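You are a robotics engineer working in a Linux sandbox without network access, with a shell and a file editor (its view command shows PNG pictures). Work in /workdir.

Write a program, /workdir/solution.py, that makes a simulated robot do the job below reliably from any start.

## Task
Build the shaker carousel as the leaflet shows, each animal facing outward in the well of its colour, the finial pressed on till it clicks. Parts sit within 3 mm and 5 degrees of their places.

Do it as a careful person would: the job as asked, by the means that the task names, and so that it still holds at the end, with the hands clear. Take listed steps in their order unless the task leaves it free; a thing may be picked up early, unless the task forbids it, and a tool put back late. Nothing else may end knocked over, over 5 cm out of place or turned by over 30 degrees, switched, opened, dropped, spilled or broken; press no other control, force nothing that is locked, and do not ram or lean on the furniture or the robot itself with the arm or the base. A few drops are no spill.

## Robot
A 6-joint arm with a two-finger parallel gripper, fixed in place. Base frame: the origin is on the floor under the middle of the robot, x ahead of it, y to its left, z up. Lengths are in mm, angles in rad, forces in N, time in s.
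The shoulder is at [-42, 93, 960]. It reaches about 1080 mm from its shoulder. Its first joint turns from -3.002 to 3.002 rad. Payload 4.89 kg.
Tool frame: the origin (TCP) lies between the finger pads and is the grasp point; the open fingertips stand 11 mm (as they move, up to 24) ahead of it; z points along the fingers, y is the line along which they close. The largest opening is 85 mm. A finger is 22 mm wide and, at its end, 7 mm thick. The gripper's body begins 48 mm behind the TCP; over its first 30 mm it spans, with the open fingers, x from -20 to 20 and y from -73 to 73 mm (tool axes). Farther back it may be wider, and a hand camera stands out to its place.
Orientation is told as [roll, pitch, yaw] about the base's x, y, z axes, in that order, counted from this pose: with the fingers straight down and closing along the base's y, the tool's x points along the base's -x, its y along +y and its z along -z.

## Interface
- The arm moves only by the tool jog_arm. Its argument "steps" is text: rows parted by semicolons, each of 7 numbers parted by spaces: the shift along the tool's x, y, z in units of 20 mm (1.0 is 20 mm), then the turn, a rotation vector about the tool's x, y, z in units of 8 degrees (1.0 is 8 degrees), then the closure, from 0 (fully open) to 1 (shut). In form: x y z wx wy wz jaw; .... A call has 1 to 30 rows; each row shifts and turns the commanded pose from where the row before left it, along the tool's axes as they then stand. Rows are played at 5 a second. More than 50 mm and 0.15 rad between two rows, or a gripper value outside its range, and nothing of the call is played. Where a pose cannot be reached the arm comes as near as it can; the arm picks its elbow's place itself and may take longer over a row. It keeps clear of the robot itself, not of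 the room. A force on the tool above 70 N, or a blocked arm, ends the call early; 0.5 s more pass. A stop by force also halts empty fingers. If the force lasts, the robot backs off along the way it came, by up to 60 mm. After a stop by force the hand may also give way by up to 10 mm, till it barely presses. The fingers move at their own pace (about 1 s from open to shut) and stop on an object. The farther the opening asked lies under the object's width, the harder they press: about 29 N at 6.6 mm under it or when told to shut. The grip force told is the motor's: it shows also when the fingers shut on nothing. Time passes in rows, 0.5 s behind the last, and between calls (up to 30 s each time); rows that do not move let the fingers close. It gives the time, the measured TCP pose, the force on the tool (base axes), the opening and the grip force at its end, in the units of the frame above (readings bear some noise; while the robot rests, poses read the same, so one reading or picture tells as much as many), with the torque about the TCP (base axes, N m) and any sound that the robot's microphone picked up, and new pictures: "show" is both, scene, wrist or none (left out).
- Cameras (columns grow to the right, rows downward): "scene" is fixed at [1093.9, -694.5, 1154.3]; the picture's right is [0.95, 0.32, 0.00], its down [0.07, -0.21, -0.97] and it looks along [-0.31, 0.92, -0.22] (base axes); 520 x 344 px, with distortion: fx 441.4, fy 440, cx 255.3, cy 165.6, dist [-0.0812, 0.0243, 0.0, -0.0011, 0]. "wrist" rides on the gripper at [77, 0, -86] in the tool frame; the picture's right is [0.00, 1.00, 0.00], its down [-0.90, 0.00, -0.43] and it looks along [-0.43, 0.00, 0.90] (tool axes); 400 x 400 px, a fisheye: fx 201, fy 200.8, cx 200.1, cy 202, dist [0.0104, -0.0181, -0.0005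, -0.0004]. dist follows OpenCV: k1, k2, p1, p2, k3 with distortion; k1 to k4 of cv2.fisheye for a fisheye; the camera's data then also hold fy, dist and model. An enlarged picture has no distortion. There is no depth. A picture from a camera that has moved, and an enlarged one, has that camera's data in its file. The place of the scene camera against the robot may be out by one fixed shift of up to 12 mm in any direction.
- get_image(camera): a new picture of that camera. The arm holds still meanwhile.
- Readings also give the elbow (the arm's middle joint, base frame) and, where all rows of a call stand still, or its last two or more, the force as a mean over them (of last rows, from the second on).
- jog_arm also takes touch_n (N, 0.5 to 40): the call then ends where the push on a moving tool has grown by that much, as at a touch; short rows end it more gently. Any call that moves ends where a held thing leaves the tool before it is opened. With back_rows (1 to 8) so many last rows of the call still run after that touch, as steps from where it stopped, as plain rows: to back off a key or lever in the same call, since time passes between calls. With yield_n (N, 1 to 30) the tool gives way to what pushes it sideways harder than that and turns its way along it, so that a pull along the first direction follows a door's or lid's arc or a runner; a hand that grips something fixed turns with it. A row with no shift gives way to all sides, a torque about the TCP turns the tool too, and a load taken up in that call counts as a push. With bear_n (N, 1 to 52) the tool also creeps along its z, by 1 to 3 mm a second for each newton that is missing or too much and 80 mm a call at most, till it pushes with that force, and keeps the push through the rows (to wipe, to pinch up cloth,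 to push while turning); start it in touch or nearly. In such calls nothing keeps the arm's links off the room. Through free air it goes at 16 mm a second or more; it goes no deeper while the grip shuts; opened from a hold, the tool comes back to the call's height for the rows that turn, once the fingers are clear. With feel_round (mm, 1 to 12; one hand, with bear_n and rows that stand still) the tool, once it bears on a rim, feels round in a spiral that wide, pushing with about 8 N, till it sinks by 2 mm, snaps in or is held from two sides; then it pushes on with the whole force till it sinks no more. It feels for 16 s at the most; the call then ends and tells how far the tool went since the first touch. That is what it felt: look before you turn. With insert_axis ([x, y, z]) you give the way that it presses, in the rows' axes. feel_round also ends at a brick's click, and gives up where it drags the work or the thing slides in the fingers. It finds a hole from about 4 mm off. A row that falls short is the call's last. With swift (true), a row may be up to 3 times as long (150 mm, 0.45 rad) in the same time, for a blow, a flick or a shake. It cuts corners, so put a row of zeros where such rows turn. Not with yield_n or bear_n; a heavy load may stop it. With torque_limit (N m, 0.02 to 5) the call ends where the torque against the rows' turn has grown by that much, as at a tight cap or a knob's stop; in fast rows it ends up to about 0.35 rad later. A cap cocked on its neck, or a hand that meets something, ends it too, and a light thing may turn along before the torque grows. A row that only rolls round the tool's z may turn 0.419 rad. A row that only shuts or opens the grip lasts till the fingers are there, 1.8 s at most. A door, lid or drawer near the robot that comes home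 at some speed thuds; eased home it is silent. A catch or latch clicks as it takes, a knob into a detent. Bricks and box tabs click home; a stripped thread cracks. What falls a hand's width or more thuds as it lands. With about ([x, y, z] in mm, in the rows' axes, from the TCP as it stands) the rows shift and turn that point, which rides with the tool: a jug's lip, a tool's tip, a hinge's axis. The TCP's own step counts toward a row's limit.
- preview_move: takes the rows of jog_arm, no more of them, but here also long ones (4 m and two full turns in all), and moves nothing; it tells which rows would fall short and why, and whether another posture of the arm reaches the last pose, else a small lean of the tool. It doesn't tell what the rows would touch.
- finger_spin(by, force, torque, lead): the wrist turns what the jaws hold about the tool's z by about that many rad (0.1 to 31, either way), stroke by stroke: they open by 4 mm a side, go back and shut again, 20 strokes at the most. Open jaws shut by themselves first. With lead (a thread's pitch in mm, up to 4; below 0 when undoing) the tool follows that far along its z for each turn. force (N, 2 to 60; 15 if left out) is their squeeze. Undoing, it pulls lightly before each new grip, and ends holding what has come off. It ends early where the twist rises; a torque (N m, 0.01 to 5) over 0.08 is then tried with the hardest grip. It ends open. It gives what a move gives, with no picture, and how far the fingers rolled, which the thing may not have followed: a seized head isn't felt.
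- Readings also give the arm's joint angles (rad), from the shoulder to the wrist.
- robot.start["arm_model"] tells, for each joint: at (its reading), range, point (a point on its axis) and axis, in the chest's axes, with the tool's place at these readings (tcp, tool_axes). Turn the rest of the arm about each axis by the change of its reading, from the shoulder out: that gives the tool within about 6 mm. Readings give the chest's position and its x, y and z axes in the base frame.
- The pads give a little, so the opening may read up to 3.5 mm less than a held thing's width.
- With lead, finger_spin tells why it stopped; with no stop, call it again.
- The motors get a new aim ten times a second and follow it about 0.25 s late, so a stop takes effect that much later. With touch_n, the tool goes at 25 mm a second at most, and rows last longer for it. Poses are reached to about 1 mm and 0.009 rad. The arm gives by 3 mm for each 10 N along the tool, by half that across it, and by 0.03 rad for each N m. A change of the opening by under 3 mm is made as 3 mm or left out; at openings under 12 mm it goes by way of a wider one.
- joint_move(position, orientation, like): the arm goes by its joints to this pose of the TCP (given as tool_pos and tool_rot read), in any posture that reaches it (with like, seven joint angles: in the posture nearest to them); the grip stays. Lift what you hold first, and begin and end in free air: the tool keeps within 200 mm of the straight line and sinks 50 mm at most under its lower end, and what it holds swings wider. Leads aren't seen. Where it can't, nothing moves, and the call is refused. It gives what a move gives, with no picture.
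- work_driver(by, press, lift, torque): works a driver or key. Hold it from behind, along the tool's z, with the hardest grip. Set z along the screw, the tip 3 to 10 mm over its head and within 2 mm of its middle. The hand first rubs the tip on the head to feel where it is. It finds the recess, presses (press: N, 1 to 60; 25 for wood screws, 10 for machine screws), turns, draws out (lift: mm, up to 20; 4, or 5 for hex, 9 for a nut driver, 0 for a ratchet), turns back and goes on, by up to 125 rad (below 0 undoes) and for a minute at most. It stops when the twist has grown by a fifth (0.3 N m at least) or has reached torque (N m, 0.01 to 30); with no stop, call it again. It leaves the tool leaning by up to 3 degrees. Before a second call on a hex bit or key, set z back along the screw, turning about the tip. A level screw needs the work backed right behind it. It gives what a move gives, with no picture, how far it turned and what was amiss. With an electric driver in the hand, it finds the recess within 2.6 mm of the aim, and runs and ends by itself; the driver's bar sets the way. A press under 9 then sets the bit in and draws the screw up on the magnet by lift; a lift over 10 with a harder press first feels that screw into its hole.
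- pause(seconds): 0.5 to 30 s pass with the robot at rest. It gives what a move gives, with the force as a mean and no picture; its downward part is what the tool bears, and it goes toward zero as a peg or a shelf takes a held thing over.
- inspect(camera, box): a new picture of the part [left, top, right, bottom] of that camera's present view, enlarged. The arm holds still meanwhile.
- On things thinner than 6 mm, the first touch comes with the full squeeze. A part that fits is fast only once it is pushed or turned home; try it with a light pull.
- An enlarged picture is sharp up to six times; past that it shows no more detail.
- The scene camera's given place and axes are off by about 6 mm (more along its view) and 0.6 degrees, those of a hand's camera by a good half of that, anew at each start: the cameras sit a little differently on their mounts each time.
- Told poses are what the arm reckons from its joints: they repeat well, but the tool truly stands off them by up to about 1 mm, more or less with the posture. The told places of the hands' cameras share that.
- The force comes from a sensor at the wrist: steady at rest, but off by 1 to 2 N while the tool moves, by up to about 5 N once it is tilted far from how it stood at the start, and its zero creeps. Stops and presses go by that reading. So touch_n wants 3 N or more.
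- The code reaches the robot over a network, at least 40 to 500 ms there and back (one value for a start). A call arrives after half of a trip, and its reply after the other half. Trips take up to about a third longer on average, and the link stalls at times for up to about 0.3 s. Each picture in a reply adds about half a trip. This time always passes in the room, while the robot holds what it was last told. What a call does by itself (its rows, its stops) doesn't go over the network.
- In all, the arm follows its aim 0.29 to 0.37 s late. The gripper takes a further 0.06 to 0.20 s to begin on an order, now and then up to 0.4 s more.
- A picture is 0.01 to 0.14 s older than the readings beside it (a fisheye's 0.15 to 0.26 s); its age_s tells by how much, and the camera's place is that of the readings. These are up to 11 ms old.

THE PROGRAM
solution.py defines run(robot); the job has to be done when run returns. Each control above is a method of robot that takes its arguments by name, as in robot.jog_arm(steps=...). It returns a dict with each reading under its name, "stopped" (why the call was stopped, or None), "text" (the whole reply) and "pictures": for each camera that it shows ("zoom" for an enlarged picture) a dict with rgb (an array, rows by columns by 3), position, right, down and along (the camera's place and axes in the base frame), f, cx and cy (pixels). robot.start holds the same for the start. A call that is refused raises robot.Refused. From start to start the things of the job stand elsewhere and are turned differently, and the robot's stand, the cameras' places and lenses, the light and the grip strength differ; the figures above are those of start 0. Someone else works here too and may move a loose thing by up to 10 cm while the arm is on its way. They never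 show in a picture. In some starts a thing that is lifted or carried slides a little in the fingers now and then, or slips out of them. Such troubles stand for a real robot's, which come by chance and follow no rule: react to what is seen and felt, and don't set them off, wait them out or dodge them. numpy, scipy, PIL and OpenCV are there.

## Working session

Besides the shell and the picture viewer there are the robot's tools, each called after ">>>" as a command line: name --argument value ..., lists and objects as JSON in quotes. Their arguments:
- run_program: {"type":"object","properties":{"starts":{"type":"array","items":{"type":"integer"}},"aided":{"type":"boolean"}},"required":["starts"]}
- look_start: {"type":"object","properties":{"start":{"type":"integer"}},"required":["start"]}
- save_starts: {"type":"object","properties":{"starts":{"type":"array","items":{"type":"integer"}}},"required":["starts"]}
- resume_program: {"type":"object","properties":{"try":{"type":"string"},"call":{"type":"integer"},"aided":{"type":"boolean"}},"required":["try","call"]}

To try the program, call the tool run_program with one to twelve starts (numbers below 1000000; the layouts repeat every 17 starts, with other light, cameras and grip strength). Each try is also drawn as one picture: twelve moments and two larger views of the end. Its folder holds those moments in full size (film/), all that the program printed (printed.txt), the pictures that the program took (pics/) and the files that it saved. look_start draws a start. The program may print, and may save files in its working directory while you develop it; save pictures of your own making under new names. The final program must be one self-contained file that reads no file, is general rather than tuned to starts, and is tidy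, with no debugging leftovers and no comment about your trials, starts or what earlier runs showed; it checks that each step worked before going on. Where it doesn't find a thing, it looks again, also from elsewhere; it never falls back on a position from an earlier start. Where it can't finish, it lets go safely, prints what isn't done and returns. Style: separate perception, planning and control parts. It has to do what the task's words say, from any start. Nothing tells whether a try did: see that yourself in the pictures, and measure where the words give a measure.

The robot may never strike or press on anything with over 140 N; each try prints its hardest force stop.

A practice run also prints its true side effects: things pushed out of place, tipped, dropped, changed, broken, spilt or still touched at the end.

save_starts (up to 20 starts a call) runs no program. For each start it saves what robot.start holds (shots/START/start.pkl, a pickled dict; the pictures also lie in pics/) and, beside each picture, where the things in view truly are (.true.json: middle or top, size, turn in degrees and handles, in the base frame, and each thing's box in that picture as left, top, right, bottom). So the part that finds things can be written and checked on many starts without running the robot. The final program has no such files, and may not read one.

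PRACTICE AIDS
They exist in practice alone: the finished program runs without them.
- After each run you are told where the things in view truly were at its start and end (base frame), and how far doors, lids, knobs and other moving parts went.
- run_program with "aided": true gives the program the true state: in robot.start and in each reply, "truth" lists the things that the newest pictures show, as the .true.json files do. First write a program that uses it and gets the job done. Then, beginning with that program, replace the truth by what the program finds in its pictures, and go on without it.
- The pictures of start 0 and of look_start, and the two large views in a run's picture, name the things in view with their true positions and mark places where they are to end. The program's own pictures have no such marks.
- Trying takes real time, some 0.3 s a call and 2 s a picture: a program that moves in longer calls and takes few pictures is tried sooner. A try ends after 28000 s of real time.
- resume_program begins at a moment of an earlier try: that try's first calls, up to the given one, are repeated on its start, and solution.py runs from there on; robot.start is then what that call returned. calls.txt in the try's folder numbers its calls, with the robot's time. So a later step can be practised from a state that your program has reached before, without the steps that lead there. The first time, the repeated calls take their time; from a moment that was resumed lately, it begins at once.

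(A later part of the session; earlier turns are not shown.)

```bash
cd /workdir; ls; ls dev; wc -l dev/*.py; cat dev/build.sh; cat dev/p1_geometry.py
```

```text
dev
pics
runs
shots
solution.py
start0
tmp
animals0.txt
animals1.txt
build.sh
collect.py
d.py
devlib.py
fitan.py
lib0.py
p1_geometry.py
p2_kit.py
p2b_robot.py
p3_perception.py
p3b_survey.py
p3c_bench.py
p4_planning.py
p5_control.py
   15 dev/collect.py
   26 dev/d.py
  145 dev/devlib.py
   51 dev/fitan.py
   89 dev/lib0.py
  242 dev/p1_geometry.py
  172 dev/p2_kit.py
   95 dev/p2b_robot.py
  238 dev/p3_perception.py
  112 dev/p3b_survey.py
  160 dev/p3c_bench.py
  184 dev/p4_planning.py
   93 dev/p5_control.py
 1622 total
#!/bin/bash
# usage: build.sh [extra files appended after the parts]
cd /workdir
cat dev/p1_geometry.py dev/p2_kit.py dev/p2b_robot.py dev/p3*.py $(ls dev/p4*.py 2>/dev/null) dev/p5_control.py $(ls dev/p6*.py 2>/dev/null) "$@" > solution.py
python3 -c "import ast;ast.parse(open('solution.py').read())"
"""Builds the shaker carousel as its leaflet shows.

Parts of this file: geometry, the kit's shapes, perception, planning, control, and the job itself.
Lengths are in mm, angles in rad. A pose is a 4 x 4 matrix. A part's frame lies in the middle of its
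underside, with z along its axis and, for an animal, x the way that it faces.
"""
from dataclasses import dataclass, field
from functools import cached_property, lru_cache
from itertools import product

import cv2
import numpy as np
from scipy import ndimage
from scipy.optimize import linear_sum_assignment
from scipy.spatial import cKDTree
from scipy.spatial.transform import Rotation

# ======================================================================================================
# Geometry
# ======================================================================================================

UP = np.array([0.0, 0.0, 1.0])


def norm(v):
    return np.sqrt(np.einsum("...i,...i", v, v))


def unit(v):
    v = np.asarray(v, float)
    return v / (norm(v)[..., None] + 1e-12)


def wrap(angle):
    return (angle + np.pi) % (2 * np.pi) - np.pi


def heading(angle):
    return np.array([np.cos(angle), np.sin(angle), 0.0])


def azimuth(v):
    return np.arctan2(v[1], v[0])


def turn(vector):
    return Rotation.from_rotvec(vector).as_matrix()


def turn_vector(matrix):
    return Rotation.from_matrix(matrix).as_rotvec()


def frame(position=(0, 0, 0), axes=np.eye(3)):
    pose = np.eye(4)
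    pose[:3, :3], pose[:3, 3] = axes, position
    return pose


def standing(position, yaw=0.0):
    return frame(position, turn(yaw * UP))


def shifted(pose, shift):
    return frame(pose[:3, 3] + shift, pose[:3, :3])


def raised(pose, height):
    return shifted(pose, height * UP)


def turned_about(pose, point, vector):
    axes = turn(vector)
    return frame(point + axes @ (pose[:3, 3] - point), axes @ pose[:3, :3])


def inverse(pose):
    return frame(-pose[:3, :3].T @ pose[:3, 3], pose[:3, :3].T)


def apply(pose, points):
    return np.asarray(points, float) @ pose[:3, :3].T + pose[:3, 3]


def yaw_of(pose):
    return np.arctan2(pose[1, 0] - pose[0, 1], pose[0, 0] + pose[1, 1])


def tilt_of(pose):
    return np.arccos(np.clip(pose[2, 2], -1, 1))


def across(axis):
    """Two unit vectors square to an axis and to each other."""
    first = unit(np.cross(axis, UP if abs(axis[2]) < 0.9 else [0, 1, 0]))
    return first, np.cross(axis, first)


def circle(count):
    angles = np.arange(count) * 2 * np.pi / count
    return np.stack([np.cos(angles), np.sin(angles)], 1)


class Ball:
    """An ellipsoid, pitched about y, then rolled about x and turned about z (degrees)."""

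    def __init__(self, x, y, z, rx, ry, rz, pitch=0.0, roll=0.0, yaw=0.0):
        self.centre, self.radii = np.array([x, y, z], float), np.array([rx, ry, rz], float)
        self.axes = Rotation.from_euler("yxz", [pitch, roll, yaw], degrees=True).as_matrix()
        self.circle = circle(int(np.clip(5 * self.radii.mean(), 8, 64)))

    def outline(self, eye):
        eye = (eye - self.centre) @ self.axes / self.radii
        first, second = across(unit(eye))
        size = np.sqrt(max(1 - 1 / (eye @ eye), 0))
        points = eye / (eye @ eye) + size * self.circle @ [first, second]
        tangents = self.circle @ [second, -first]
        return self.centre + points * self.radii @ self.axes.T, tangents * self.radii @ self.axes.T

    def hides(self, points, eye):
        scale = self.axes / (self.radii - 0.1)
        start, way = (points - self.centre) @ scale, (eye - points) @ scale
        share = np.clip(-(start * way).sum(1) / (way * way).sum(1), 0, 1)
        return norm(start + share[:, None] * way) < 1

    def skin(self, spacing):
        count = int(4 * np.pi * self.radii.mean() ** 2 / spacing ** 2) + 6
        height = (np.arange(count) + 0.5) * 2 / count - 1
        angle, ring = np.arange(count) * 2.399963, np.sqrt(1 - height ** 2)
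        sphere = np.stack([ring * np.cos(angle), ring * np.sin(angle), height], 1)
        return self.centre + sphere * self.radii @ self.axes.T


class Cone:
    """A cylinder or a cut cone between two points. Ends that blend into other solids show no rim."""

    def __init__(self, x0, y0, z0, r0, x1, y1, z1, r1, rims=True):
        self.start, end = np.array([x0, y0, z0], float), np.array([x1, y1, z1], float)
        self.length, self.axis = norm(end - self.start), unit(end - self.start)
        self.radius, self.slope = r0, (r1 - r0) / self.length
        self.plane = np.array(across(self.axis))
        self.rims = [Ring(*centre, r, self.axis) for centre, r in ((self.start, r0), (end, r1)) if rims]
        self.stations = np.arange(1, self.length - 0.5, 1.5)[:, None]

    def outline(self, eye):
        curves = [(np.zeros((0, 3)),) * 2] + [rim.outline(eye) for rim in self.rims]
        side = self.plane @ (eye - self.start)
        cosine = (self.radius + self.slope * (eye - self.start) @ self.axis) / (norm(side) + 1e-9)
        if abs(cosine) < 1:
            for angle in azimuth(side) + np.arccos(cosine) * np.array([-1, 1]):
                out = heading(angle)[:2] @ self.plane
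                line = self.axis + self.slope * out
                points = self.start + self.radius * out + self.stations * line
                curves.append((points, np.broadcast_to(line, points.shape)))
        return [np.vstack(column) for column in zip(*curves)]

    def hides(self, points, eye):
        start, way = points - self.start, eye - points
        height, climb = start @ self.axis, way @ self.axis + 1e-9
        ends = np.sort([(0.05 - height) / climb, (self.length - 0.05 - height) / climb], 0)
        enter, leave = np.maximum(ends[0], 0), np.minimum(ends[1], 1)
        side, drift = start @ self.plane.T, way @ self.plane.T
        radius, growth = self.radius - 0.1 + self.slope * height, self.slope * climb
        a = (drift * drift).sum(1) - growth ** 2
        b = (side * drift).sum(1) - radius * growth
        shares = np.array([enter, leave, np.clip(-b / (a + 1e-12), enter, leave)])
        outside = a * shares ** 2 + 2 * b * shares + (side * side).sum(1) - radius ** 2
        return (enter < leave) & (outside.min(0) < 0)

    def skin(self, spacing):
        end = self.radius + self.slope * self.length
        steps = int(self.length * np.hypot(1, self.slope) / spacing) + 2
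        levels = [(h, self.radius + self.slope * h) for h in np.linspace(0, self.length, steps)]
        levels += [(self.length, r) for r in np.arange(end - spacing, 0, -spacing)]
        return np.vstack([self.start + h * self.axis + r * circle(int(6.3 * r / spacing) + 4) @ self.plane
                          for h, r in levels])


class Ring:
    """A circular edge that hides nothing: the mouth of a hole, the border of a stripe."""

    def __init__(self, x, y, z, radius, axis=UP):
        first, second = across(axis)
        around = circle(int(np.clip(4 * radius, 12, 72)))
        self.points = [x, y, z] + radius * around @ [first, second]
        self.tangents = around @ [second, -first]

    def outline(self, eye):
        return self.points, self.tangents


class Line:
    """A straight edge that hides nothing."""

    def __init__(self, x0, y0, z0, x1, y1, z1):
        self.points = np.linspace([x0, y0, z0], [x1, y1, z1], 14)
        self.tangents = np.broadcast_to(self.points[1] - self.points[0], self.points.shape)

    def outline(self, eye):
        return self.points, self.tangents


class Box:
    """A box along the axes of its frame."""

    def __init__(self, low, high):
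        self.low, self.high = np.minimum(low, high), np.maximum(low, high)

    def hides(self, points, eye):
        way = eye - points + 1e-9
        ends = np.sort([(self.low - points) / way, (self.high - points) / way], 0)
        return np.maximum(ends[0].max(1), 0) < np.minimum(ends[1].min(1), 1)

    def skin(self, spacing):
        """Only the corners, whatever the spacing."""
        return np.stack(np.meshgrid(*zip(self.low, self.high)), -1).reshape(-1, 3)

    def distance(self, points):
        """Distance of points from the box; below zero inside it."""
        beyond = np.maximum(self.low - points, points - self.high)
        return norm(np.maximum(beyond, 0)) + np.minimum(beyond.max(1), 0)


class Shape:
    """A rigid thing made of solids, with further edges drawn on them."""

    def __init__(self, solids, marks=()):
        self.solids, self.marks = list(solids), list(marks)
        self.skin = np.vstack([solid.skin(4.0) for solid in self.solids])
        self.height, self.radius = self.skin[:, 2].max(), norm(self.skin[:, :2]).max()
        self.middle = UP * (self.height + self.skin[:, 2].min()) / 2
        self.reach = norm(self.skin - self.middle).max()

    def hides(self, points, eye):
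        return np.any([solid.hides(points, eye) for solid in self.solids], 0)

    def outline(self, eye):
        """The edges seen from a point of the shape's frame, as points and tangents."""
        curves = [piece.outline(eye) for piece in self.solids + self.marks]
        points, tangents = (np.vstack(column) for column in zip(*curves))
        seen = ~self.hides(points, eye)
        return points[seen], unit(tangents[seen])
```

```bash
cd /workdir; cat dev/p2_kit.py dev/p2b_robot.py
```

```text
# ======================================================================================================
# The kit
# ======================================================================================================

def lathe(*levels, rims=True):
    """A turned body from its radius at several heights."""
    return [Cone(0, 0, z0, r0, 0, 0, z1, r1, rims) for (z0, r0), (z1, r1) in zip(levels, levels[1:])]


def pair(x, y, z, rx, ry, rz, pitch=0.0, roll=0.0):
    """An ellipsoid and its mirror image."""
    return [Ball(x, side * y, z, rx, ry, rz, pitch, side * roll) for side in (1, -1)]


def limbs(x0, y0, z0, r0, x1, y1, z1, r1):
    """A cone and its mirror image."""
    return [Cone(x0, side * y0, z0, r0, x1, side * y1, z1, r1, False) for side in (1, -1)]


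def shaker(*solids):
    return Shape(lathe((0, 18.4), (6.8, 18.4)) + list(solids))


def sitting(*solids):
    """The body that cat, dog and fox share."""
    return shaker(
        Ball(0, 0, 21.8, 17.6, 16.8, 16.6), *lathe((25.5, 17.2), (53.3, 9.5), rims=False),
        Ball(3.1, 0, 63.2, 12.2, 13.4, 12.5), *pair(14.7, 5.9, 67.5, 1.2, 1.4, 1.4),
        *pair(13.6, 7, 26.6, 3.7, 4.3, 15.4), *pair(15.2, 8.9, 11.8, 6.7, 4.8, 4.3),
        *pair(-1.2, 13.4, 18.1, 9.6, 5.1, 11.4, 0, -4), *solids)


def column(radius, height, pin, top):
    stripes = [Ring(0, 0, z, radius) for z in (6.9, 11.4, height - 12.6, height - 8.1)]
    return Shape(lathe((0, radius), (height - 0.5, radius)) + lathe((height - 0.5, pin), (top - 0.7, pin)),
                 stripes + [Ring(0, 0, 0, 4.7)])


def ring_of_wells(radius, *paints):
    """The frames of a tray's wells, anticlockwise: x points outward."""
    angles = np.arange(len(paints)) * 2 * np.pi / len(paints)
    return {paint: standing(radius * heading(angle) + UP * WELL_FLOOR, angle) for paint, angle in zip(paints, angles)}


def tray(radius, hole, wells):
    places = [pose[:2, 3] for pose in wells.values()]
    walls = [Cone(x, y, WELL_FLOOR, 24.6, x, y, WELL_RIM, 24.6) for x, y in places]
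    return Shape(lathe((0, radius), (WELL_FLOOR, radius)) + lathe((WELL_FLOOR, 16), (27.9, 16)) + walls,
                 [Ring(0, 0, 27.9, hole)] + [Ring(x, y, WELL_RIM, 19.5) for x, y in places])


def canopy():
    stripes = [Line(*(82 * way + 8.1 * UP), *(32 * way + 17.9 * UP))
               for way in map(heading, np.arange(16) * np.pi / 8)]
    return Shape(lathe((0, 84.2), (7.7, 84.2), (21.4, 14.2), (34.7, 14.2)), stripes + [Ring(0, 0, 34.7, 3.8)])


@dataclass(eq=False)
class Part:
    name: str
    shape: Shape
    colour: tuple                       # red, green and blue, as shares of the table's
    grip: tuple = None                  # lowest and highest level for the pads, and the width there
    carrier: "Part" = None              # the part that it rests on
    seat: np.ndarray = None             # its pose on that part
    lead_in: float = 0.0                # how far above its seat it meets the pin or the well's rim
    folds: int = 0                      # its edges look the same so many times in a turn; 0: always
    spots: list = field(default_factory=list)       # places and colours that tell those turns apart
    is_animal: bool = False

    @property
    def is_disc(self):
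        return self.shape.radius > 50


WELL_FLOOR, WELL_RIM = 6.5, 11.5
LARGE_WELLS = ring_of_wells(85.0, "white", "pink", "orange", "blue", "brown", "green", "black")
SMALL_WELLS = ring_of_wells(53.1, "yellow", "purple", "red", "teal")

POINTED_EARS = limbs(1.6, 8.1, 70.7, 5, 1.6, 10.7, 81.1, 0.4)
THIN_TAIL = Cone(-17.7, 9.4, 21.5, 2.3, -15.2, 6.5, 39.7, 2.3, False)
CAT = sitting(Ball(13.6, 0, 60, 4.4, 7.1, 5.3), Ball(18, 0, 61.9, 1.9, 1.8, 2), *POINTED_EARS, THIN_TAIL)
DOG = sitting(Ball(14.6, 0, 60.1, 8.9, 6.6, 5.5), Ball(24.1, 0, 61.8, 1.9, 1.8, 2),
              *pair(1.5, 14.4, 62.5, 6.4, 2.9, 10.2), THIN_TAIL)
FOX = sitting(Ball(15.5, 0, 60.6, 8.7, 3.9, 4, -3), Ball(24.1, 0, 61.8, 1.9, 1.8, 2), *POINTED_EARS,
              Ball(-15.1, 7.9, 29.4, 4.3, 5.7, 19.5), Ball(-14.6, 8, 45.7, 3.5, 4, 6.2))
HEN = shaker(
    Ball(-1.5, 0, 22.5, 17.4, 15.2, 14.4), *pair(-1.7, 13.8, 25.3, 12.9, 3.1, 7.9, 3, -4),
    Ball(9.6, 0, 41.9, 7.2, 7.4, 14.5), Ball(10.2, 0, 55.1, 7.7, 7, 7.3), Ball(18.7, 0, 55.1, 2.9, 1.5, 1.2),
    Ball(17.7, 0, 48.8, 1.4, 1.3, 3.5), Ball(6.4, 0, 62.7, 2.4, 1.3, 3.6), Ball(10.5, 0, 64.3, 2.4, 1.3, 3.6),
    Ball(14.7, 0, 62.7, 2.4, 1.3, 3.6), *pair(14.5, 5.7, 57, 1.3, 1.2, 1.4),
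    Ball(-16.2, 0, 38.4, 3.4, 2.2, 11.1, -10), *pair(-15.6, 5.1, 36.6, 3.7, 2.1, 11.3, -13, -13))
PIG = shaker(
    Ball(-3.2, 0, 27.2, 16.1, 13.3, 12.9), Ball(10.7, 0, 30.7, 8.4, 8.9, 9), Ball(18.9, 0, 29.2, 2.2, 4.7, 3.5),
    *pair(16.3, 3.9, 35.6, 1.3, 1.4, 1.3), *pair(10.5, 6.7, 40.2, 1.8, 2.9, 4, 0, -19),
    *limbs(8, 6.8, 6, 3.1, 8, 6.8, 21, 3.1), *limbs(-11.5, 6.6, 6, 3.1, -11.5, 6.6, 21, 3.1),
    Ball(-20.3, 0, 31.3, 2.4, 0.8, 2.7))
RABBIT = shaker(
    Ball(-2.7, 0, 20.7, 14.9, 13.2, 14.3), Ball(4.4, 0, 25.2, 7.9, 10, 11.1), Ball(9.4, 0, 39.2, 10, 8.6, 8),
    Ball(18.6, 0, 40.5, 1.2, 1.2, 1.2), *pair(4, 4.4, 57.9, 2.1, 3, 14, -14, -7),
    *pair(-4, 11.3, 17, 10.6, 4.6, 9), *pair(10.6, 6.5, 10.8, 6.3, 3.6, 3.4), Ball(-17.5, 0, 17.5, 4.2, 4.3, 4.3))
BEAR = shaker(
    Ball(-1.6, 0, 27.9, 13.1, 14.6, 19.8), Cone(-1.3, 0, 6, 10.8, -1.1, 0, 13.5, 11, False),
    *lathe((42.8, 10.5), (46, 10.7), rims=False), Ball(0.7, 0, 56.8, 11.4, 12.8, 12.1),
    Ball(11.6, 0, 53.7, 5.1, 5.4, 4.4), Ball(16.2, 0, 55.3, 2, 1.9, 1.9), *pair(11.4, 4.8, 61, 1.4, 1.3, 1.3),
    *pair(0, 9.6, 67.4, 2.2, 4.1, 4.3), *pair(5, 13.6, 34.4, 3.9, 3.7, 10.4, -28),
    *pair(8.7, 9.6, 13, 8.5, 5.2, 5.2), Ball(9.8, 0, 28, 3.4, 8.8, 11.9))
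OWL = shaker(
    *lathe((6.8, 12.4), (19.2, 16), (49, 15.3), rims=False), Ball(0, 0, 49.5, 15.2, 15.1, 17),
    *pair(2.4, 9.8, 64.6, 2.2, 2.2, 5.9, 0, -25), *pair(13.3, 6.5, 51.3, 2.4, 6.7, 6.8),
    *pair(15.2, 6.4, 51.2, 1.6, 3.6, 3.6), Ball(16.3, 0, 44.8, 1.8, 1.5, 3.7),
    *pair(-2.6, 15.1, 30.8, 9.3, 3, 15.7), *pair(13.1, 4.8, 9, 3.7, 3.2, 2.5))

WOOD = (1.34, 0.97, 0.61)
PAINTS = {
    "white": (1.16, 0.98, 0.86), "pink": (1.27, 0.78, 0.76), "orange": (0.94, 0.51, 0.30),
    "blue": (0.44, 0.51, 0.66), "brown": (0.57, 0.40, 0.32), "green": (0.53, 0.61, 0.38),
    "black": (0.29, 0.27, 0.27), "yellow": (1.09, 0.82, 0.37), "purple": (0.63, 0.43, 0.58),
    "red": (0.74, 0.32, 0.28), "teal": (0.41, 0.57, 0.53)}


def level(height):
    return frame(UP * height)


def animal(name, shape, grip, carrier):
    paint = name.split()[0]
    return Part(name, shape, PAINTS[paint], grip, carrier, {**LARGE_WELLS, **SMALL_WELLS}[paint],
                lead_in=WELL_RIM - WELL_FLOOR, folds=1, is_animal=True)


def well_spots(wells):
    return [(pose[:3, 3], PAINTS[paint]) for paint, pose in wells.items()]


FOOT = Part("foot", Shape(lathe((0, 95), (14.7, 95), (20, 90.1)) + lathe((20, 3.9), (75.5, 3.9))),
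            (0.74, 0.44, 0.30))
BEARING = Part("bearing", Shape(lathe((0, 21), (9.6, 21)), [Ring(0, 0, 9.6, 4.5)]), (1.23, 0.86, 0.32),
               (2.5, 10, 42), FOOT, level(20), 56)
LARGE_TRAY = Part("large tray", tray(113, 4.2, LARGE_WELLS), WOOD,
                  (13, 28, 32), BEARING, level(10), 46, 7, well_spots(LARGE_WELLS))
THICK_COLUMN = Part("thick column", column(14.9, 66, 4.8, 112), (0.81, 0.38, 0.32),
                    (46, 66, 30), LARGE_TRAY, level(28), 18)
SMALL_TRAY = Part("small tray", tray(79.8, 4.9, SMALL_WELLS), WOOD,
                  (13, 28, 32), THICK_COLUMN, level(66), 46, 4, well_spots(SMALL_WELLS))
THIN_COLUMN = Part("thin column", column(12.4, 64, 3.8, 109), (0.45, 0.50, 0.59),
                   (43, 64, 25), SMALL_TRAY, level(28), 18)
CANOPY = Part("canopy", canopy(), (1.10, 0.70, 0.60), (23, 35, 28.4), THIN_COLUMN, level(64), 45, 16,
              [(60 * heading((index + 0.5) * np.pi / 8) + 12.4 * UP, PAINTS[("red", "white")[index % 2]])
               for index in range(16)])
FINIAL = Part("finial", Shape(lathe((0, 11), (12, 11)) + lathe((12, 6), (15, 5), (21.5, 8.4), (30, 6), rims=False)
                              + [Ball(0, 0, 29, 6.1, 6.1, 5)], [Ring(0, 0, 0, 4.3)]),
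              (0.79, 0.58, 0.27), (2, 12, 22), CANOPY, level(35), 10)

# In this order the shakers keep their tray nearly balanced.
LOWER_SHAKERS = [
    animal("white hen", HEN, (12, 34, 33.5), LARGE_TRAY),
    animal("blue rabbit", RABBIT, (10, 30, 31.5), LARGE_TRAY),
    animal("green owl", OWL, (16, 45, 36), LARGE_TRAY),
    animal("pink pig", PIG, (16, 38, 26.6), LARGE_TRAY),
    animal("brown bear", BEAR, (18, 44, 34.5), LARGE_TRAY),
    animal("black cat", CAT, (14, 32, 37), LARGE_TRAY),
    animal("orange fox", FOX, (14, 32, 37), LARGE_TRAY)]
UPPER_SHAKERS = [
    animal("yellow hen", HEN, (12, 34, 33.5), SMALL_TRAY),
    animal("red dog", DOG, (14, 32, 37), SMALL_TRAY),
    animal("purple owl", OWL, (16, 45, 36), SMALL_TRAY),
    animal("teal bear", BEAR, (18, 44, 34.5), SMALL_TRAY)]
STEPS = [BEARING, LARGE_TRAY, *LOWER_SHAKERS, THICK_COLUMN, SMALL_TRAY, *UPPER_SHAKERS, THIN_COLUMN, CANOPY, FINIAL]
PARTS = [FOOT] + STEPS


# ======================================================================================================
# The robot's body
# ======================================================================================================

FULL_OPENING = 85.2
PAD_WIDTH, PAD_LENGTH = 22.0, 37.5
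FINGERS_DOWN = np.diag([-1.0, 1.0, -1.0])


def tool_axes(yaw, lean=0.0):
    """Fingers down, then leant towards the heading yaw; the camera is on the side away from it."""
    return turn(yaw * UP) @ turn([0, -lean, 0]) @ FINGERS_DOWN


def fingertip(opening):
    """How far the fingertips stand ahead of the TCP."""
    return np.sqrt(57.5 ** 2 - (opening / 2 - 5.7) ** 2) - 33


@lru_cache(None)
def hand(opening):
    """The gripper without its camera, in the tool frame."""
    gap, tip = opening / 2, fingertip(opening)
    boxes = [Box([-20, -42, -100], [20, 42, -47]), Box([-38, -38, -200], [38, 38, -95]),
             Box([-56, -20, -120], [-30, 20, -80])]
    for side in (1, -1):
        boxes += [Box([-11, side * gap, tip], [11, side * (gap + 7.5), tip - 7]),
                  Box([-11, side * gap, tip - 7], [11, side * (gap + 14), tip - PAD_LENGTH]),
                  Box([-19, side * gap, tip - PAD_LENGTH], [19, side * (gap + 15), tip - 58]),
                  Box([-15, side * (gap + 15), tip - 43], [15, side * (gap + 34), tip - 58]),
                  Box([-20, side * gap * 0.75, tip - 58], [20, side * (63 + opening / 8), -82])]
    return Shape(boxes)


CAMERA = Shape([Box([35, -15, -125], [96, 15, -79])])


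class Linkage:
    """The arm's joints, elbow up. A posture is (swing, wrist pitch, wrist bend, roll)."""

    UPPER_ARM, FOREARM, SIDESTEP, WRIST, TOOL = 425.0, 392.0, 134.0, 100.0, 242.0
    THICKNESS = 50.0

    def __init__(self, start):
        self.shoulder = np.array(start["chest position"]) + start["arm_model"]["point"][0]

    def bearing(self, point):
        return azimuth(point - self.shoulder)

    def radius(self, point):
        return norm((point - self.shoulder)[..., :2])

    def point(self, bearing, radius, height):
        return np.append((self.shoulder + radius * heading(bearing))[:2], height)

    def solve(self, pose):
        """The posture, whether it is within the arm's limits, and the places of the joints."""
        x, _, z = pose[:3, :3].T
        wrist = pose[:3, 3] - self.TOOL * z - self.shoulder
        swing = azimuth(wrist) - np.arcsin(min(self.SIDESTEP / norm(wrist[:2]), 1))
        ahead, side = heading(swing), heading(swing + np.pi / 2)
        link = unit(np.cross(z, side))
        knuckle = wrist - self.WRIST * link
        span = np.hypot(knuckle @ ahead, knuckle[2])
        rise = np.arctan2(knuckle[2], knuckle @ ahead) + np.arccos(np.clip(
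            (span ** 2 + self.UPPER_ARM ** 2 - self.FOREARM ** 2) / (2 * span * self.UPPER_ARM), -1, 1))
        elbow = self.UPPER_ARM * (np.cos(rise) * ahead + np.sin(rise) * UP)
        pitch, bend = np.arctan2(link[2], link @ ahead), np.arccos(side @ z)
        roll = np.arctan2(np.cross(x, link) @ z, -link @ x)
        possible = (300 < span < 808 and -1.3 < pitch < 1.3 and 0.35 < bend < np.pi - 0.35
                    and abs(roll) < 3.01 and abs(swing) < 2.9)
        joints = self.shoulder + [elbow, knuckle - self.SIDESTEP * side, knuckle, wrist]
        return np.array([swing, pitch, bend, roll]), possible, joints

    def reaches(self, pose):
        return self.solve(pose)[1]

    @staticmethod
    def axes(posture):
        swing, pitch, bend, roll = posture
        side = heading(swing + np.pi / 2)
        link = np.cos(pitch) * heading(swing) + np.sin(pitch) * UP
        z = np.cos(bend) * side + np.sin(bend) * np.cross(side, link)
        x = -np.cos(roll) * link - np.sin(roll) * np.cross(z, link)
        return np.column_stack([x, np.cross(z, x), z])

    def sweep(self, first, last):
        """Poses from one to the other, swinging about the arm's stand, the wrist within its range."""
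        postures = [self.solve(pose)[0] for pose in (first, last)]
        places = [np.array([self.bearing(p), self.radius(p), p[2]]) for p in (first[:3, 3], last[:3, 3])]
        count = int(max(norm(last[:3, 3] - first[:3, 3]) / 15, np.abs(postures[1] - postures[0]).max() / 0.1)) + 2
        return [frame(self.point(*place), self.axes(posture))
                for place, posture in zip(np.linspace(*places, count), np.linspace(*postures, count))]
```

```bash
cd /workdir; cat dev/p3_perception.py dev/p3b_survey.py
```

```text
# ======================================================================================================
# Perception: fitting shapes to pictures
# ======================================================================================================

def camera_pose(picture):
    axes = np.column_stack([picture["right"], picture["down"], picture["along"]])
    return frame(picture["position"], Rotation.from_matrix(axes).as_matrix())


def hidden(points, eye, screens):
    """Which points lie behind one of the screens, each a shape with its pose."""
    result = np.zeros(len(points), bool)
    rays = unit(points - eye)
    for shape, pose in screens:
        middle = apply(pose, shape.middle) - eye
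        near = ~result & (norm(np.cross(rays, middle)) < shape.reach)
        if near.any():
            local = inverse(pose)
            result[near] = shape.hides(apply(local, points[near]), apply(local, eye))
    return result


class Mount:
    """The pose of the hand's camera in the tool frame: as told, and as calibrated."""

    def __init__(self, told):
        self.told = self.pose = told


class View:
    """An undistorted picture from the hand's camera."""

    DIRECTIONS = 8

    def __init__(self, picture, tool, mount, opening):
        self.rgb, self.tool, self.mount, self.opening = picture["rgb"], tool, mount, opening
        self.focal, self.centre = picture["f"], np.array([picture["cx"], picture["cy"]])
        self.size = np.array(self.rgb.shape[1::-1])
        self.image = cv2.GaussianBlur(np.sqrt(self.rgb.astype(np.float32) / 255), (0, 0), 0.8)

    @property
    def pose(self):
        return self.tool @ self.mount.pose

    @property
    def eye(self):
        return self.pose[:3, 3]

    def project(self, points):
        seen = apply(inverse(self.pose), points)
        return seen[..., :2] / np.maximum(seen[..., 2:], 1) * self.focal + self.centre

    def ray(self, pixels):
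        plane = (pixels - self.centre) / self.focal
        return np.concatenate([plane, np.ones_like(plane[..., :1])], -1) @ self.pose[:3, :3].T

    def at_height(self, pixels, height):
        rays = self.ray(pixels)
        return self.eye + rays * (height - self.eye[2]) / rays[..., 2:]

    def scale(self, point):
        """Pixels for each mm at a point."""
        return self.focal / max((point - self.eye) @ self.pose[:3, 2], 20)

    def shows(self, points, screens=()):
        pixels = self.project(points)
        inside = ((pixels > 3) & (pixels < self.size - 4)).all(1)
        return inside & ~hidden(points, self.eye, [(hand(self.opening), self.tool), *screens])

    def colours(self, points):
        x, y = np.clip(np.round(self.project(points)).astype(int), 0, self.size - 1).T
        return self.rgb[y, x].astype(float)

    def outline(self, shape, pose, screens=()):
        """The edges of a shape that this picture shows: points, their pixels and the normals there."""
        points, tangents = shape.outline(apply(inverse(pose), self.eye))
        points, tangents = apply(pose, points), tangents @ pose[:3, :3].T
        seen = self.shows(points, screens)
        pixels = self.project(points[seen])
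        along = unit(self.project(points[seen] + 0.1 * tangents[seen]) - pixels)
        return points[seen], pixels, along[:, ::-1] * [1, -1]

    @cached_property
    def edge_maps(self):
        """At half size, for each direction: how clearly an edge runs square to it."""
        small = self.image[::2, ::2]
        dx, dy = cv2.Sobel(small, -1, 1, 0) / 8, cv2.Sobel(small, -1, 0, 1) / 8
        maps = np.array([norm(dx * c + dy * s) for c, s in circle(2 * self.DIRECTIONS)[:self.DIRECTIONS]], np.float32)
        maps = (maps - np.roll(maps, self.DIRECTIONS // 2, 0)) / (maps.max(0) + 0.025)
        return np.array([cv2.GaussianBlur(edges, (0, 0), 0.9) for edges in maps])

    def slide(self, pixels, normals, reach):
        """The shift of an outline, of up to reach pixels, that lays it best on edges, and how well."""
        half = int(min(reach / 2, 70)) + 1
        maps = np.pad(self.edge_maps, ((0, 0), (half, half), (half, half)))
        directions = np.round(azimuth(normals.T) / np.pi * self.DIRECTIONS).astype(int) % self.DIRECTIONS
        votes = np.zeros((2 * half + 1, 2 * half + 1), np.float32)
        for (x, y), direction in zip(np.round(pixels / 2).astype(int), directions):
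            votes += maps[direction, y:y + len(votes), x:x + len(votes)]
        y, x = np.unravel_index(votes.argmax(), votes.shape)
        return 2 * np.array([x - half, y - half]), votes.max() / (len(pixels) + 30)

    def sample(self, pixels):
        return cv2.remap(self.image, pixels.astype(np.float32), None, cv2.INTER_LINEAR, borderMode=cv2.BORDER_REPLICATE)

    def support(self, pixels, normals):
        """How well an outline lies on edges that run its way: about 0.5 for a good fit."""
        crosswise, lengthwise = (norm(self.sample((pixels + way)[None]) - self.sample((pixels - way)[None]))
                                 for way in (normals, normals[:, ::-1] * [1, -1]))
        return float(np.sum((crosswise - lengthwise) / (np.hypot(crosswise, lengthwise) + 0.03)) / (len(pixels) + 10))

    def match(self, pixels, normals, reach):
        """For each point, how far along its normal the nearest clear edge lies, and how clear it is."""
        steps = np.arange(-reach - 1, reach + 1.01, 0.5)
        line = pixels[:, None] + steps[:, None] * normals[:, None]
        along = normals[:, None, ::-1] * [1, -1]
        profile = sum(self.sample(line + side * along) for side in (-1.5, 0, 1.5)) / 3
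        slope = norm(profile[:, 2:] - profile[:, :-2])
        before, here, after, steps = slope[:, :-2], slope[:, 1:-1], slope[:, 2:], steps[2:-2]
        merit = np.minimum(here, 0.08) * (here >= before) * (here > after) * np.exp(-0.85 * (steps / reach) ** 2)
        best = np.arange(len(pixels)), merit.argmax(1)
        bend = before[best] - 2 * here[best] + after[best] - 1e-9
        offsets = steps[best[1]] + 0.25 * np.clip((before[best] - after[best]) / bend, -2, 2)
        return offsets, np.clip((here[best] - 0.008) / 0.03, 0, 1) * (merit[best] > 0)


@dataclass
class Edges:
    """An outline matched to a picture. Gaps are in mm; moving a point along its pull closes its gap."""
    points: np.ndarray
    pulls: np.ndarray
    normals: np.ndarray
    gaps: np.ndarray
    weights: np.ndarray
    grain: float

    @classmethod
    def find(cls, view, shape, pose, screens, reach, offset):
        """Offset, in mm along the picture's axes, is where the outline is expected; reach is how far off it."""
        points, pixels, normals = view.outline(shape, pose, screens)
        if len(points) < 12:
            return None
        scale = view.scale(apply(pose, shape.middle))
        gaps, weights = view.match(pixels + offset * scale, normals, max(2.0, reach * scale))
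        pulls = np.column_stack([((view.project(points + 0.1 * axis) - pixels) * normals).sum(1)
                                 for axis in np.eye(3)]) / 0.1 / scale
        return cls(points, pulls, normals, gaps / scale + normals @ offset, weights, max(0.25, 0.7 / scale))

    def motion(self, pivot):
        """How the gaps close with a shift of the points and a turn about the pivot."""
        return np.hstack([self.pulls, np.cross(self.points - pivot, self.pulls)])


def solve_gaps(matches, motions, strayed, slack, reach, play):
    """Robust least squares. Each picture may also be off by about play mm, as the arm's readings are."""
    count = len(slack)
    stiffness = 1 / np.concatenate([slack, np.full(2 * len(matches), play)]) ** 2
    strayed = np.append(strayed, np.zeros(2 * len(matches)))
    step = np.zeros(len(stiffness))
    for tolerance in (3 * reach, reach / 2, reach / 3, reach / 3):
        normal, pull = np.diag(stiffness), -stiffness * strayed
        for index, (edges, motion) in enumerate(zip(matches, motions)):
            rows = np.hstack([motion, np.kron(np.eye(len(matches))[index], edges.normals)])
            misses = (edges.gaps - rows @ step) / max(tolerance, edges.grain)
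            weights = edges.weights / (1 + misses ** 2) ** 2 / edges.grain ** 2 * 150 / (len(rows) + 150)
            normal, pull = normal + rows.T @ (rows * weights[:, None]), pull + rows.T @ (edges.gaps * weights)
        step = np.linalg.solve(normal, pull)
    return step[:count], step[count:].reshape(-1, 2)


@dataclass
class Fit:
    pose: np.ndarray
    support: float                      # how well the outline lies on edges, in the worst picture


STANDS = np.array([20, 20, 0.3, 1e-4, 1e-4, 0.5])
FREE = np.array([5, 5, 5, 0.15, 0.15, 0.15])


def refine(shape, pose, views, screens=(), slack=STANDS, reaches=(2.0, 1.5, 1.0, 0.8, 0.6, 0.6)):
    """Moves a shape till its outline lies on the pictures' edges. Slack: how freely, in mm and rad."""
    strayed, offsets = np.zeros(6), np.zeros((len(views), 2))
    for reach in reaches:
        matches = [Edges.find(view, shape, pose, screens, reach, offset) for view, offset in zip(views, offsets)]
        if any(edges is None for edges in matches):
            return Fit(pose, 0.0)
        motions = [edges.motion(pose[:3, 3]) for edges in matches]
        step, offsets = solve_gaps(matches, motions, strayed, slack, reach, 0.3 if len(views) > 1 else 0.01)
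        pose = shifted(turned_about(pose, pose[:3, 3], step[3:]), step[:3])
        strayed += step
    supports = []
    for view, offset in zip(views, offsets):
        _, pixels, normals = view.outline(shape, pose, screens)
        supports.append(view.support(pixels + offset * view.scale(pose[:3, 3]), normals) if len(pixels) else 0.0)
    return Fit(pose, min(supports))


def search(shape, guesses, view, screens=(), reach=12.0, slack=STANDS, tries=4):
    """The best fit in one picture from several guesses, each of which may lie up to reach mm aside."""
    ranked = []
    for pose in guesses:
        _, pixels, normals = view.outline(shape, pose, screens)
        middle = apply(pose, shape.middle)
        shift, score = view.slide(pixels, normals, reach * view.scale(middle))
        ranked.append((score, shifted(pose, view.at_height(view.project(middle) + shift, middle[2]) - middle)))
    ranked.sort(key=lambda entry: -entry[0])
    return max((refine(shape, pose, [view], screens, slack) for _, pose in ranked[:tries]), key=lambda fit: fit.support)


def adjust_mount(mount, views, foot):
    """Fits the camera's mount and the foot's place together. Returns the foot's pose."""
    slack = np.array([30, 30, 3, 4, 4, 4, 0.008, 0.008, 0.008])
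    strayed = np.zeros(9)
    for reach in (None, None, 2.5, 2.0, 1.5, 1.0, 1.0, 0.8):
        if reach is None:
            scales = [view.scale(foot[:3, 3]) for view in views]
            offsets = [view.slide(*view.outline(FOOT.shape, foot)[1:], 25 * scale)[0] / scale
                       for view, scale in zip(views, scales)]
        matches = [Edges.find(view, FOOT.shape, foot, (), reach or 2.5, offset) for view, offset in zip(views, offsets)]
        motions = [np.hstack([edges.pulls, -edges.motion(view.eye) @ np.kron(np.eye(2), view.pose[:3, :3])])
                   for view, edges in zip(views, matches)]
        step, offsets = solve_gaps(matches, motions, strayed, slack, reach or 6.0, 0.3)
        foot, mount.pose = shifted(foot, step[:3]), mount.pose @ frame(step[3:6], turn(step[6:]))
        strayed += step
    return foot


def calibrate(mount, views, foot):
    """Corrects the camera's mount from views of the foot from all round. Returns the foot's fit."""
    results = []
    for depth in (0, -5, 5):
        mount.pose = mount.told @ level(depth)
        results.append((refine(FOOT.shape, adjust_mount(mount, views, foot), views, reaches=(0.8, 0.8)), mount.pose))
    fit, mount.pose = max(results, key=lambda result: result[0].support)
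    return fit


# ======================================================================================================
# Perception: a chart of the table
# ======================================================================================================

def hue(rgb):
    """Blue against red, and green against both, on a log scale: the same in light and shade."""
    red, green, blue = np.moveaxis(np.log(np.asarray(rgb, np.float32) + 4), -1, 0)
    return np.stack([blue - red, green - (red + blue) / 2], -1)


def commonest_hue(view, centre, radius):
    """The hue that most of a round patch of the table has."""
    patch = centre + np.vstack([r * circle(int(r)) for r in np.arange(20, radius, 8)]) @ np.eye(3)[:2]
    hues = hue(view.colours(patch[view.shows(patch)]))
    scaled = hues / Sight.HUE_RANGE
    best = scaled[cKDTree(scaled).query_ball_point(scaled, 0.4, return_length=True).argmax()]
    return np.median(hues[norm(scaled - best) < 1], 0)


class Sight:
    """A wide view with its pixels sorted: bare table, something else, or hidden by a known thing."""

    HUE_RANGE = np.array([0.11, 0.045])

    def __init__(self, view, table_hue, height, screens):
        self.view = view
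        rgb = cv2.GaussianBlur(view.rgb.astype(np.float32), (0, 0), 1.0)
        grey = rgb.mean(2)
        even = np.hypot(*np.gradient(np.log(grey + 4))) < 0.035
        alike = even & (norm((hue(rgb) - table_hue) / self.HUE_RANGE) < 1)
        bare = alike & (grey > 0.45 * np.median(grey[alike] if alike.any() else grey))
        for _ in range(2):
            share = cv2.GaussianBlur(bare.astype(np.float32), (0, 0), 20) + 1e-3
            self.light = (cv2.GaussianBlur(rgb * bare[..., None], (0, 0), 20) + 1e-3 * rgb[bare].mean(0)
                          if bare.any() else rgb + 1) / share[..., None]
            bare = alike & (grey > 0.66 * self.light.mean(2))
        labels, _ = ndimage.label(ndimage.binary_opening(bare, np.ones((2, 2))))
        bare = (labels > 0) & (np.bincount(labels.ravel())[labels] > 120)
        coarse = np.stack(np.meshgrid(*(np.arange(1.5, size, 4) for size in view.size)), -1)
        blind = hidden(view.at_height(coarse, height).reshape(-1, 3), view.eye,
                       [(hand(view.opening), view.tool), *screens]).reshape(coarse.shape[:2])
        blind = np.kron(ndimage.binary_dilation(blind, iterations=2), np.ones((4, 4), bool))
        self.labels = np.dstack([bare & ~blind, ~bare & ~blind]).astype(np.uint8)
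        self.tints = rgb / self.light

    def at(self, points):
        """Whether bare table is seen at these points, whether something else is, and its colour."""
        pixels = np.round(self.view.project(points)).astype(int)
        inside = ((pixels >= 0) & (pixels < self.view.size)).all(-1)
        x, y = np.moveaxis(np.clip(pixels, 0, self.view.size - 1), -1, 0)
        return self.labels[y, x, 0] * inside, self.labels[y, x, 1] * inside, self.tints[y, x]


@dataclass
class Blob:
    position: np.ndarray
    radius: float
    height: float
    colour: np.ndarray


class Chart:
    """What several sights show of the table's top: its extent, and where something stands on it."""

    CELL = 2.0

    def __init__(self, sights, height):
        self.sights, self.height = sights, height
        eyes = np.array([sight.view.eye[:2] for sight in sights])
        low, high = eyes.min(0) - 480, eyes.max(0) + 480
        x, y = np.meshgrid(*(np.arange(a, b, self.CELL) for a, b in zip(low, high)))
        self.places = np.dstack([x, y, np.full_like(x, height)])
        bare, other = self.count(self.places)
        labels, _ = ndimage.label(ndimage.binary_opening(bare > 0, iterations=3))
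        top = np.argwhere(labels == np.bincount(labels.ravel())[1:].argmax() + 1)[:, ::-1].astype(np.int32)
        self.table = cv2.fillConvexPoly(np.zeros(x.shape, np.uint8), cv2.convexHull(top), 1) > 0
        self.taken = ndimage.binary_opening(self.table & (bare == 0) & (other > 0), iterations=2)
        self.bare = self.table & (bare > 0)

    def count(self, points):
        """In how many sights these points lie before bare table, and in how many before something else."""
        return np.sum([sight.at(points)[:2] for sight in self.sights], 0)

    def within(self, centre, radius):
        return norm(self.places[..., :2] - centre[:2]) < radius

    def tops(self, places, limit):
        """How high something can be at these places, given where the table shows behind it."""
        levels = np.arange(4, limit, 4)
        filled = self.count(places[:, None] + levels[:, None] * UP)[0] == 0
        return 2 + 4 * np.cumprod(filled, 1).sum(1)

    def peaks(self, mask, smallest):
        """Places and radii of circles that fill the mask, the largest first."""
        depth = ndimage.distance_transform_edt(mask) * self.CELL
        smooth, found = ndimage.gaussian_filter(depth, 1.5), []
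        while depth.max() > smallest:
            cell = np.unravel_index(smooth.argmax(), smooth.shape)
            if depth[cell] > smallest:
                found.append((self.places[cell], depth[cell]))
            spent = self.within(self.places[cell], depth[cell] + 14)
            depth[spent] = smooth[spent] = 0
        return found

    def blob(self, position, radius):
        height = self.tops(position[None], 130)[0]
        ring = 0.4 * min(radius, 20) * circle(8) @ np.eye(3)[:2]
        points = position + np.vstack([ring + UP * share * min(height, 70) for share in (0.25, 0.45, 0.65)])
        colours = np.vstack([tints[other > 0] for _, other, tints in (sight.at(points) for sight in self.sights)])
        return Blob(position, radius, height, np.median(colours, 0) if len(colours) else np.ones(3))
```

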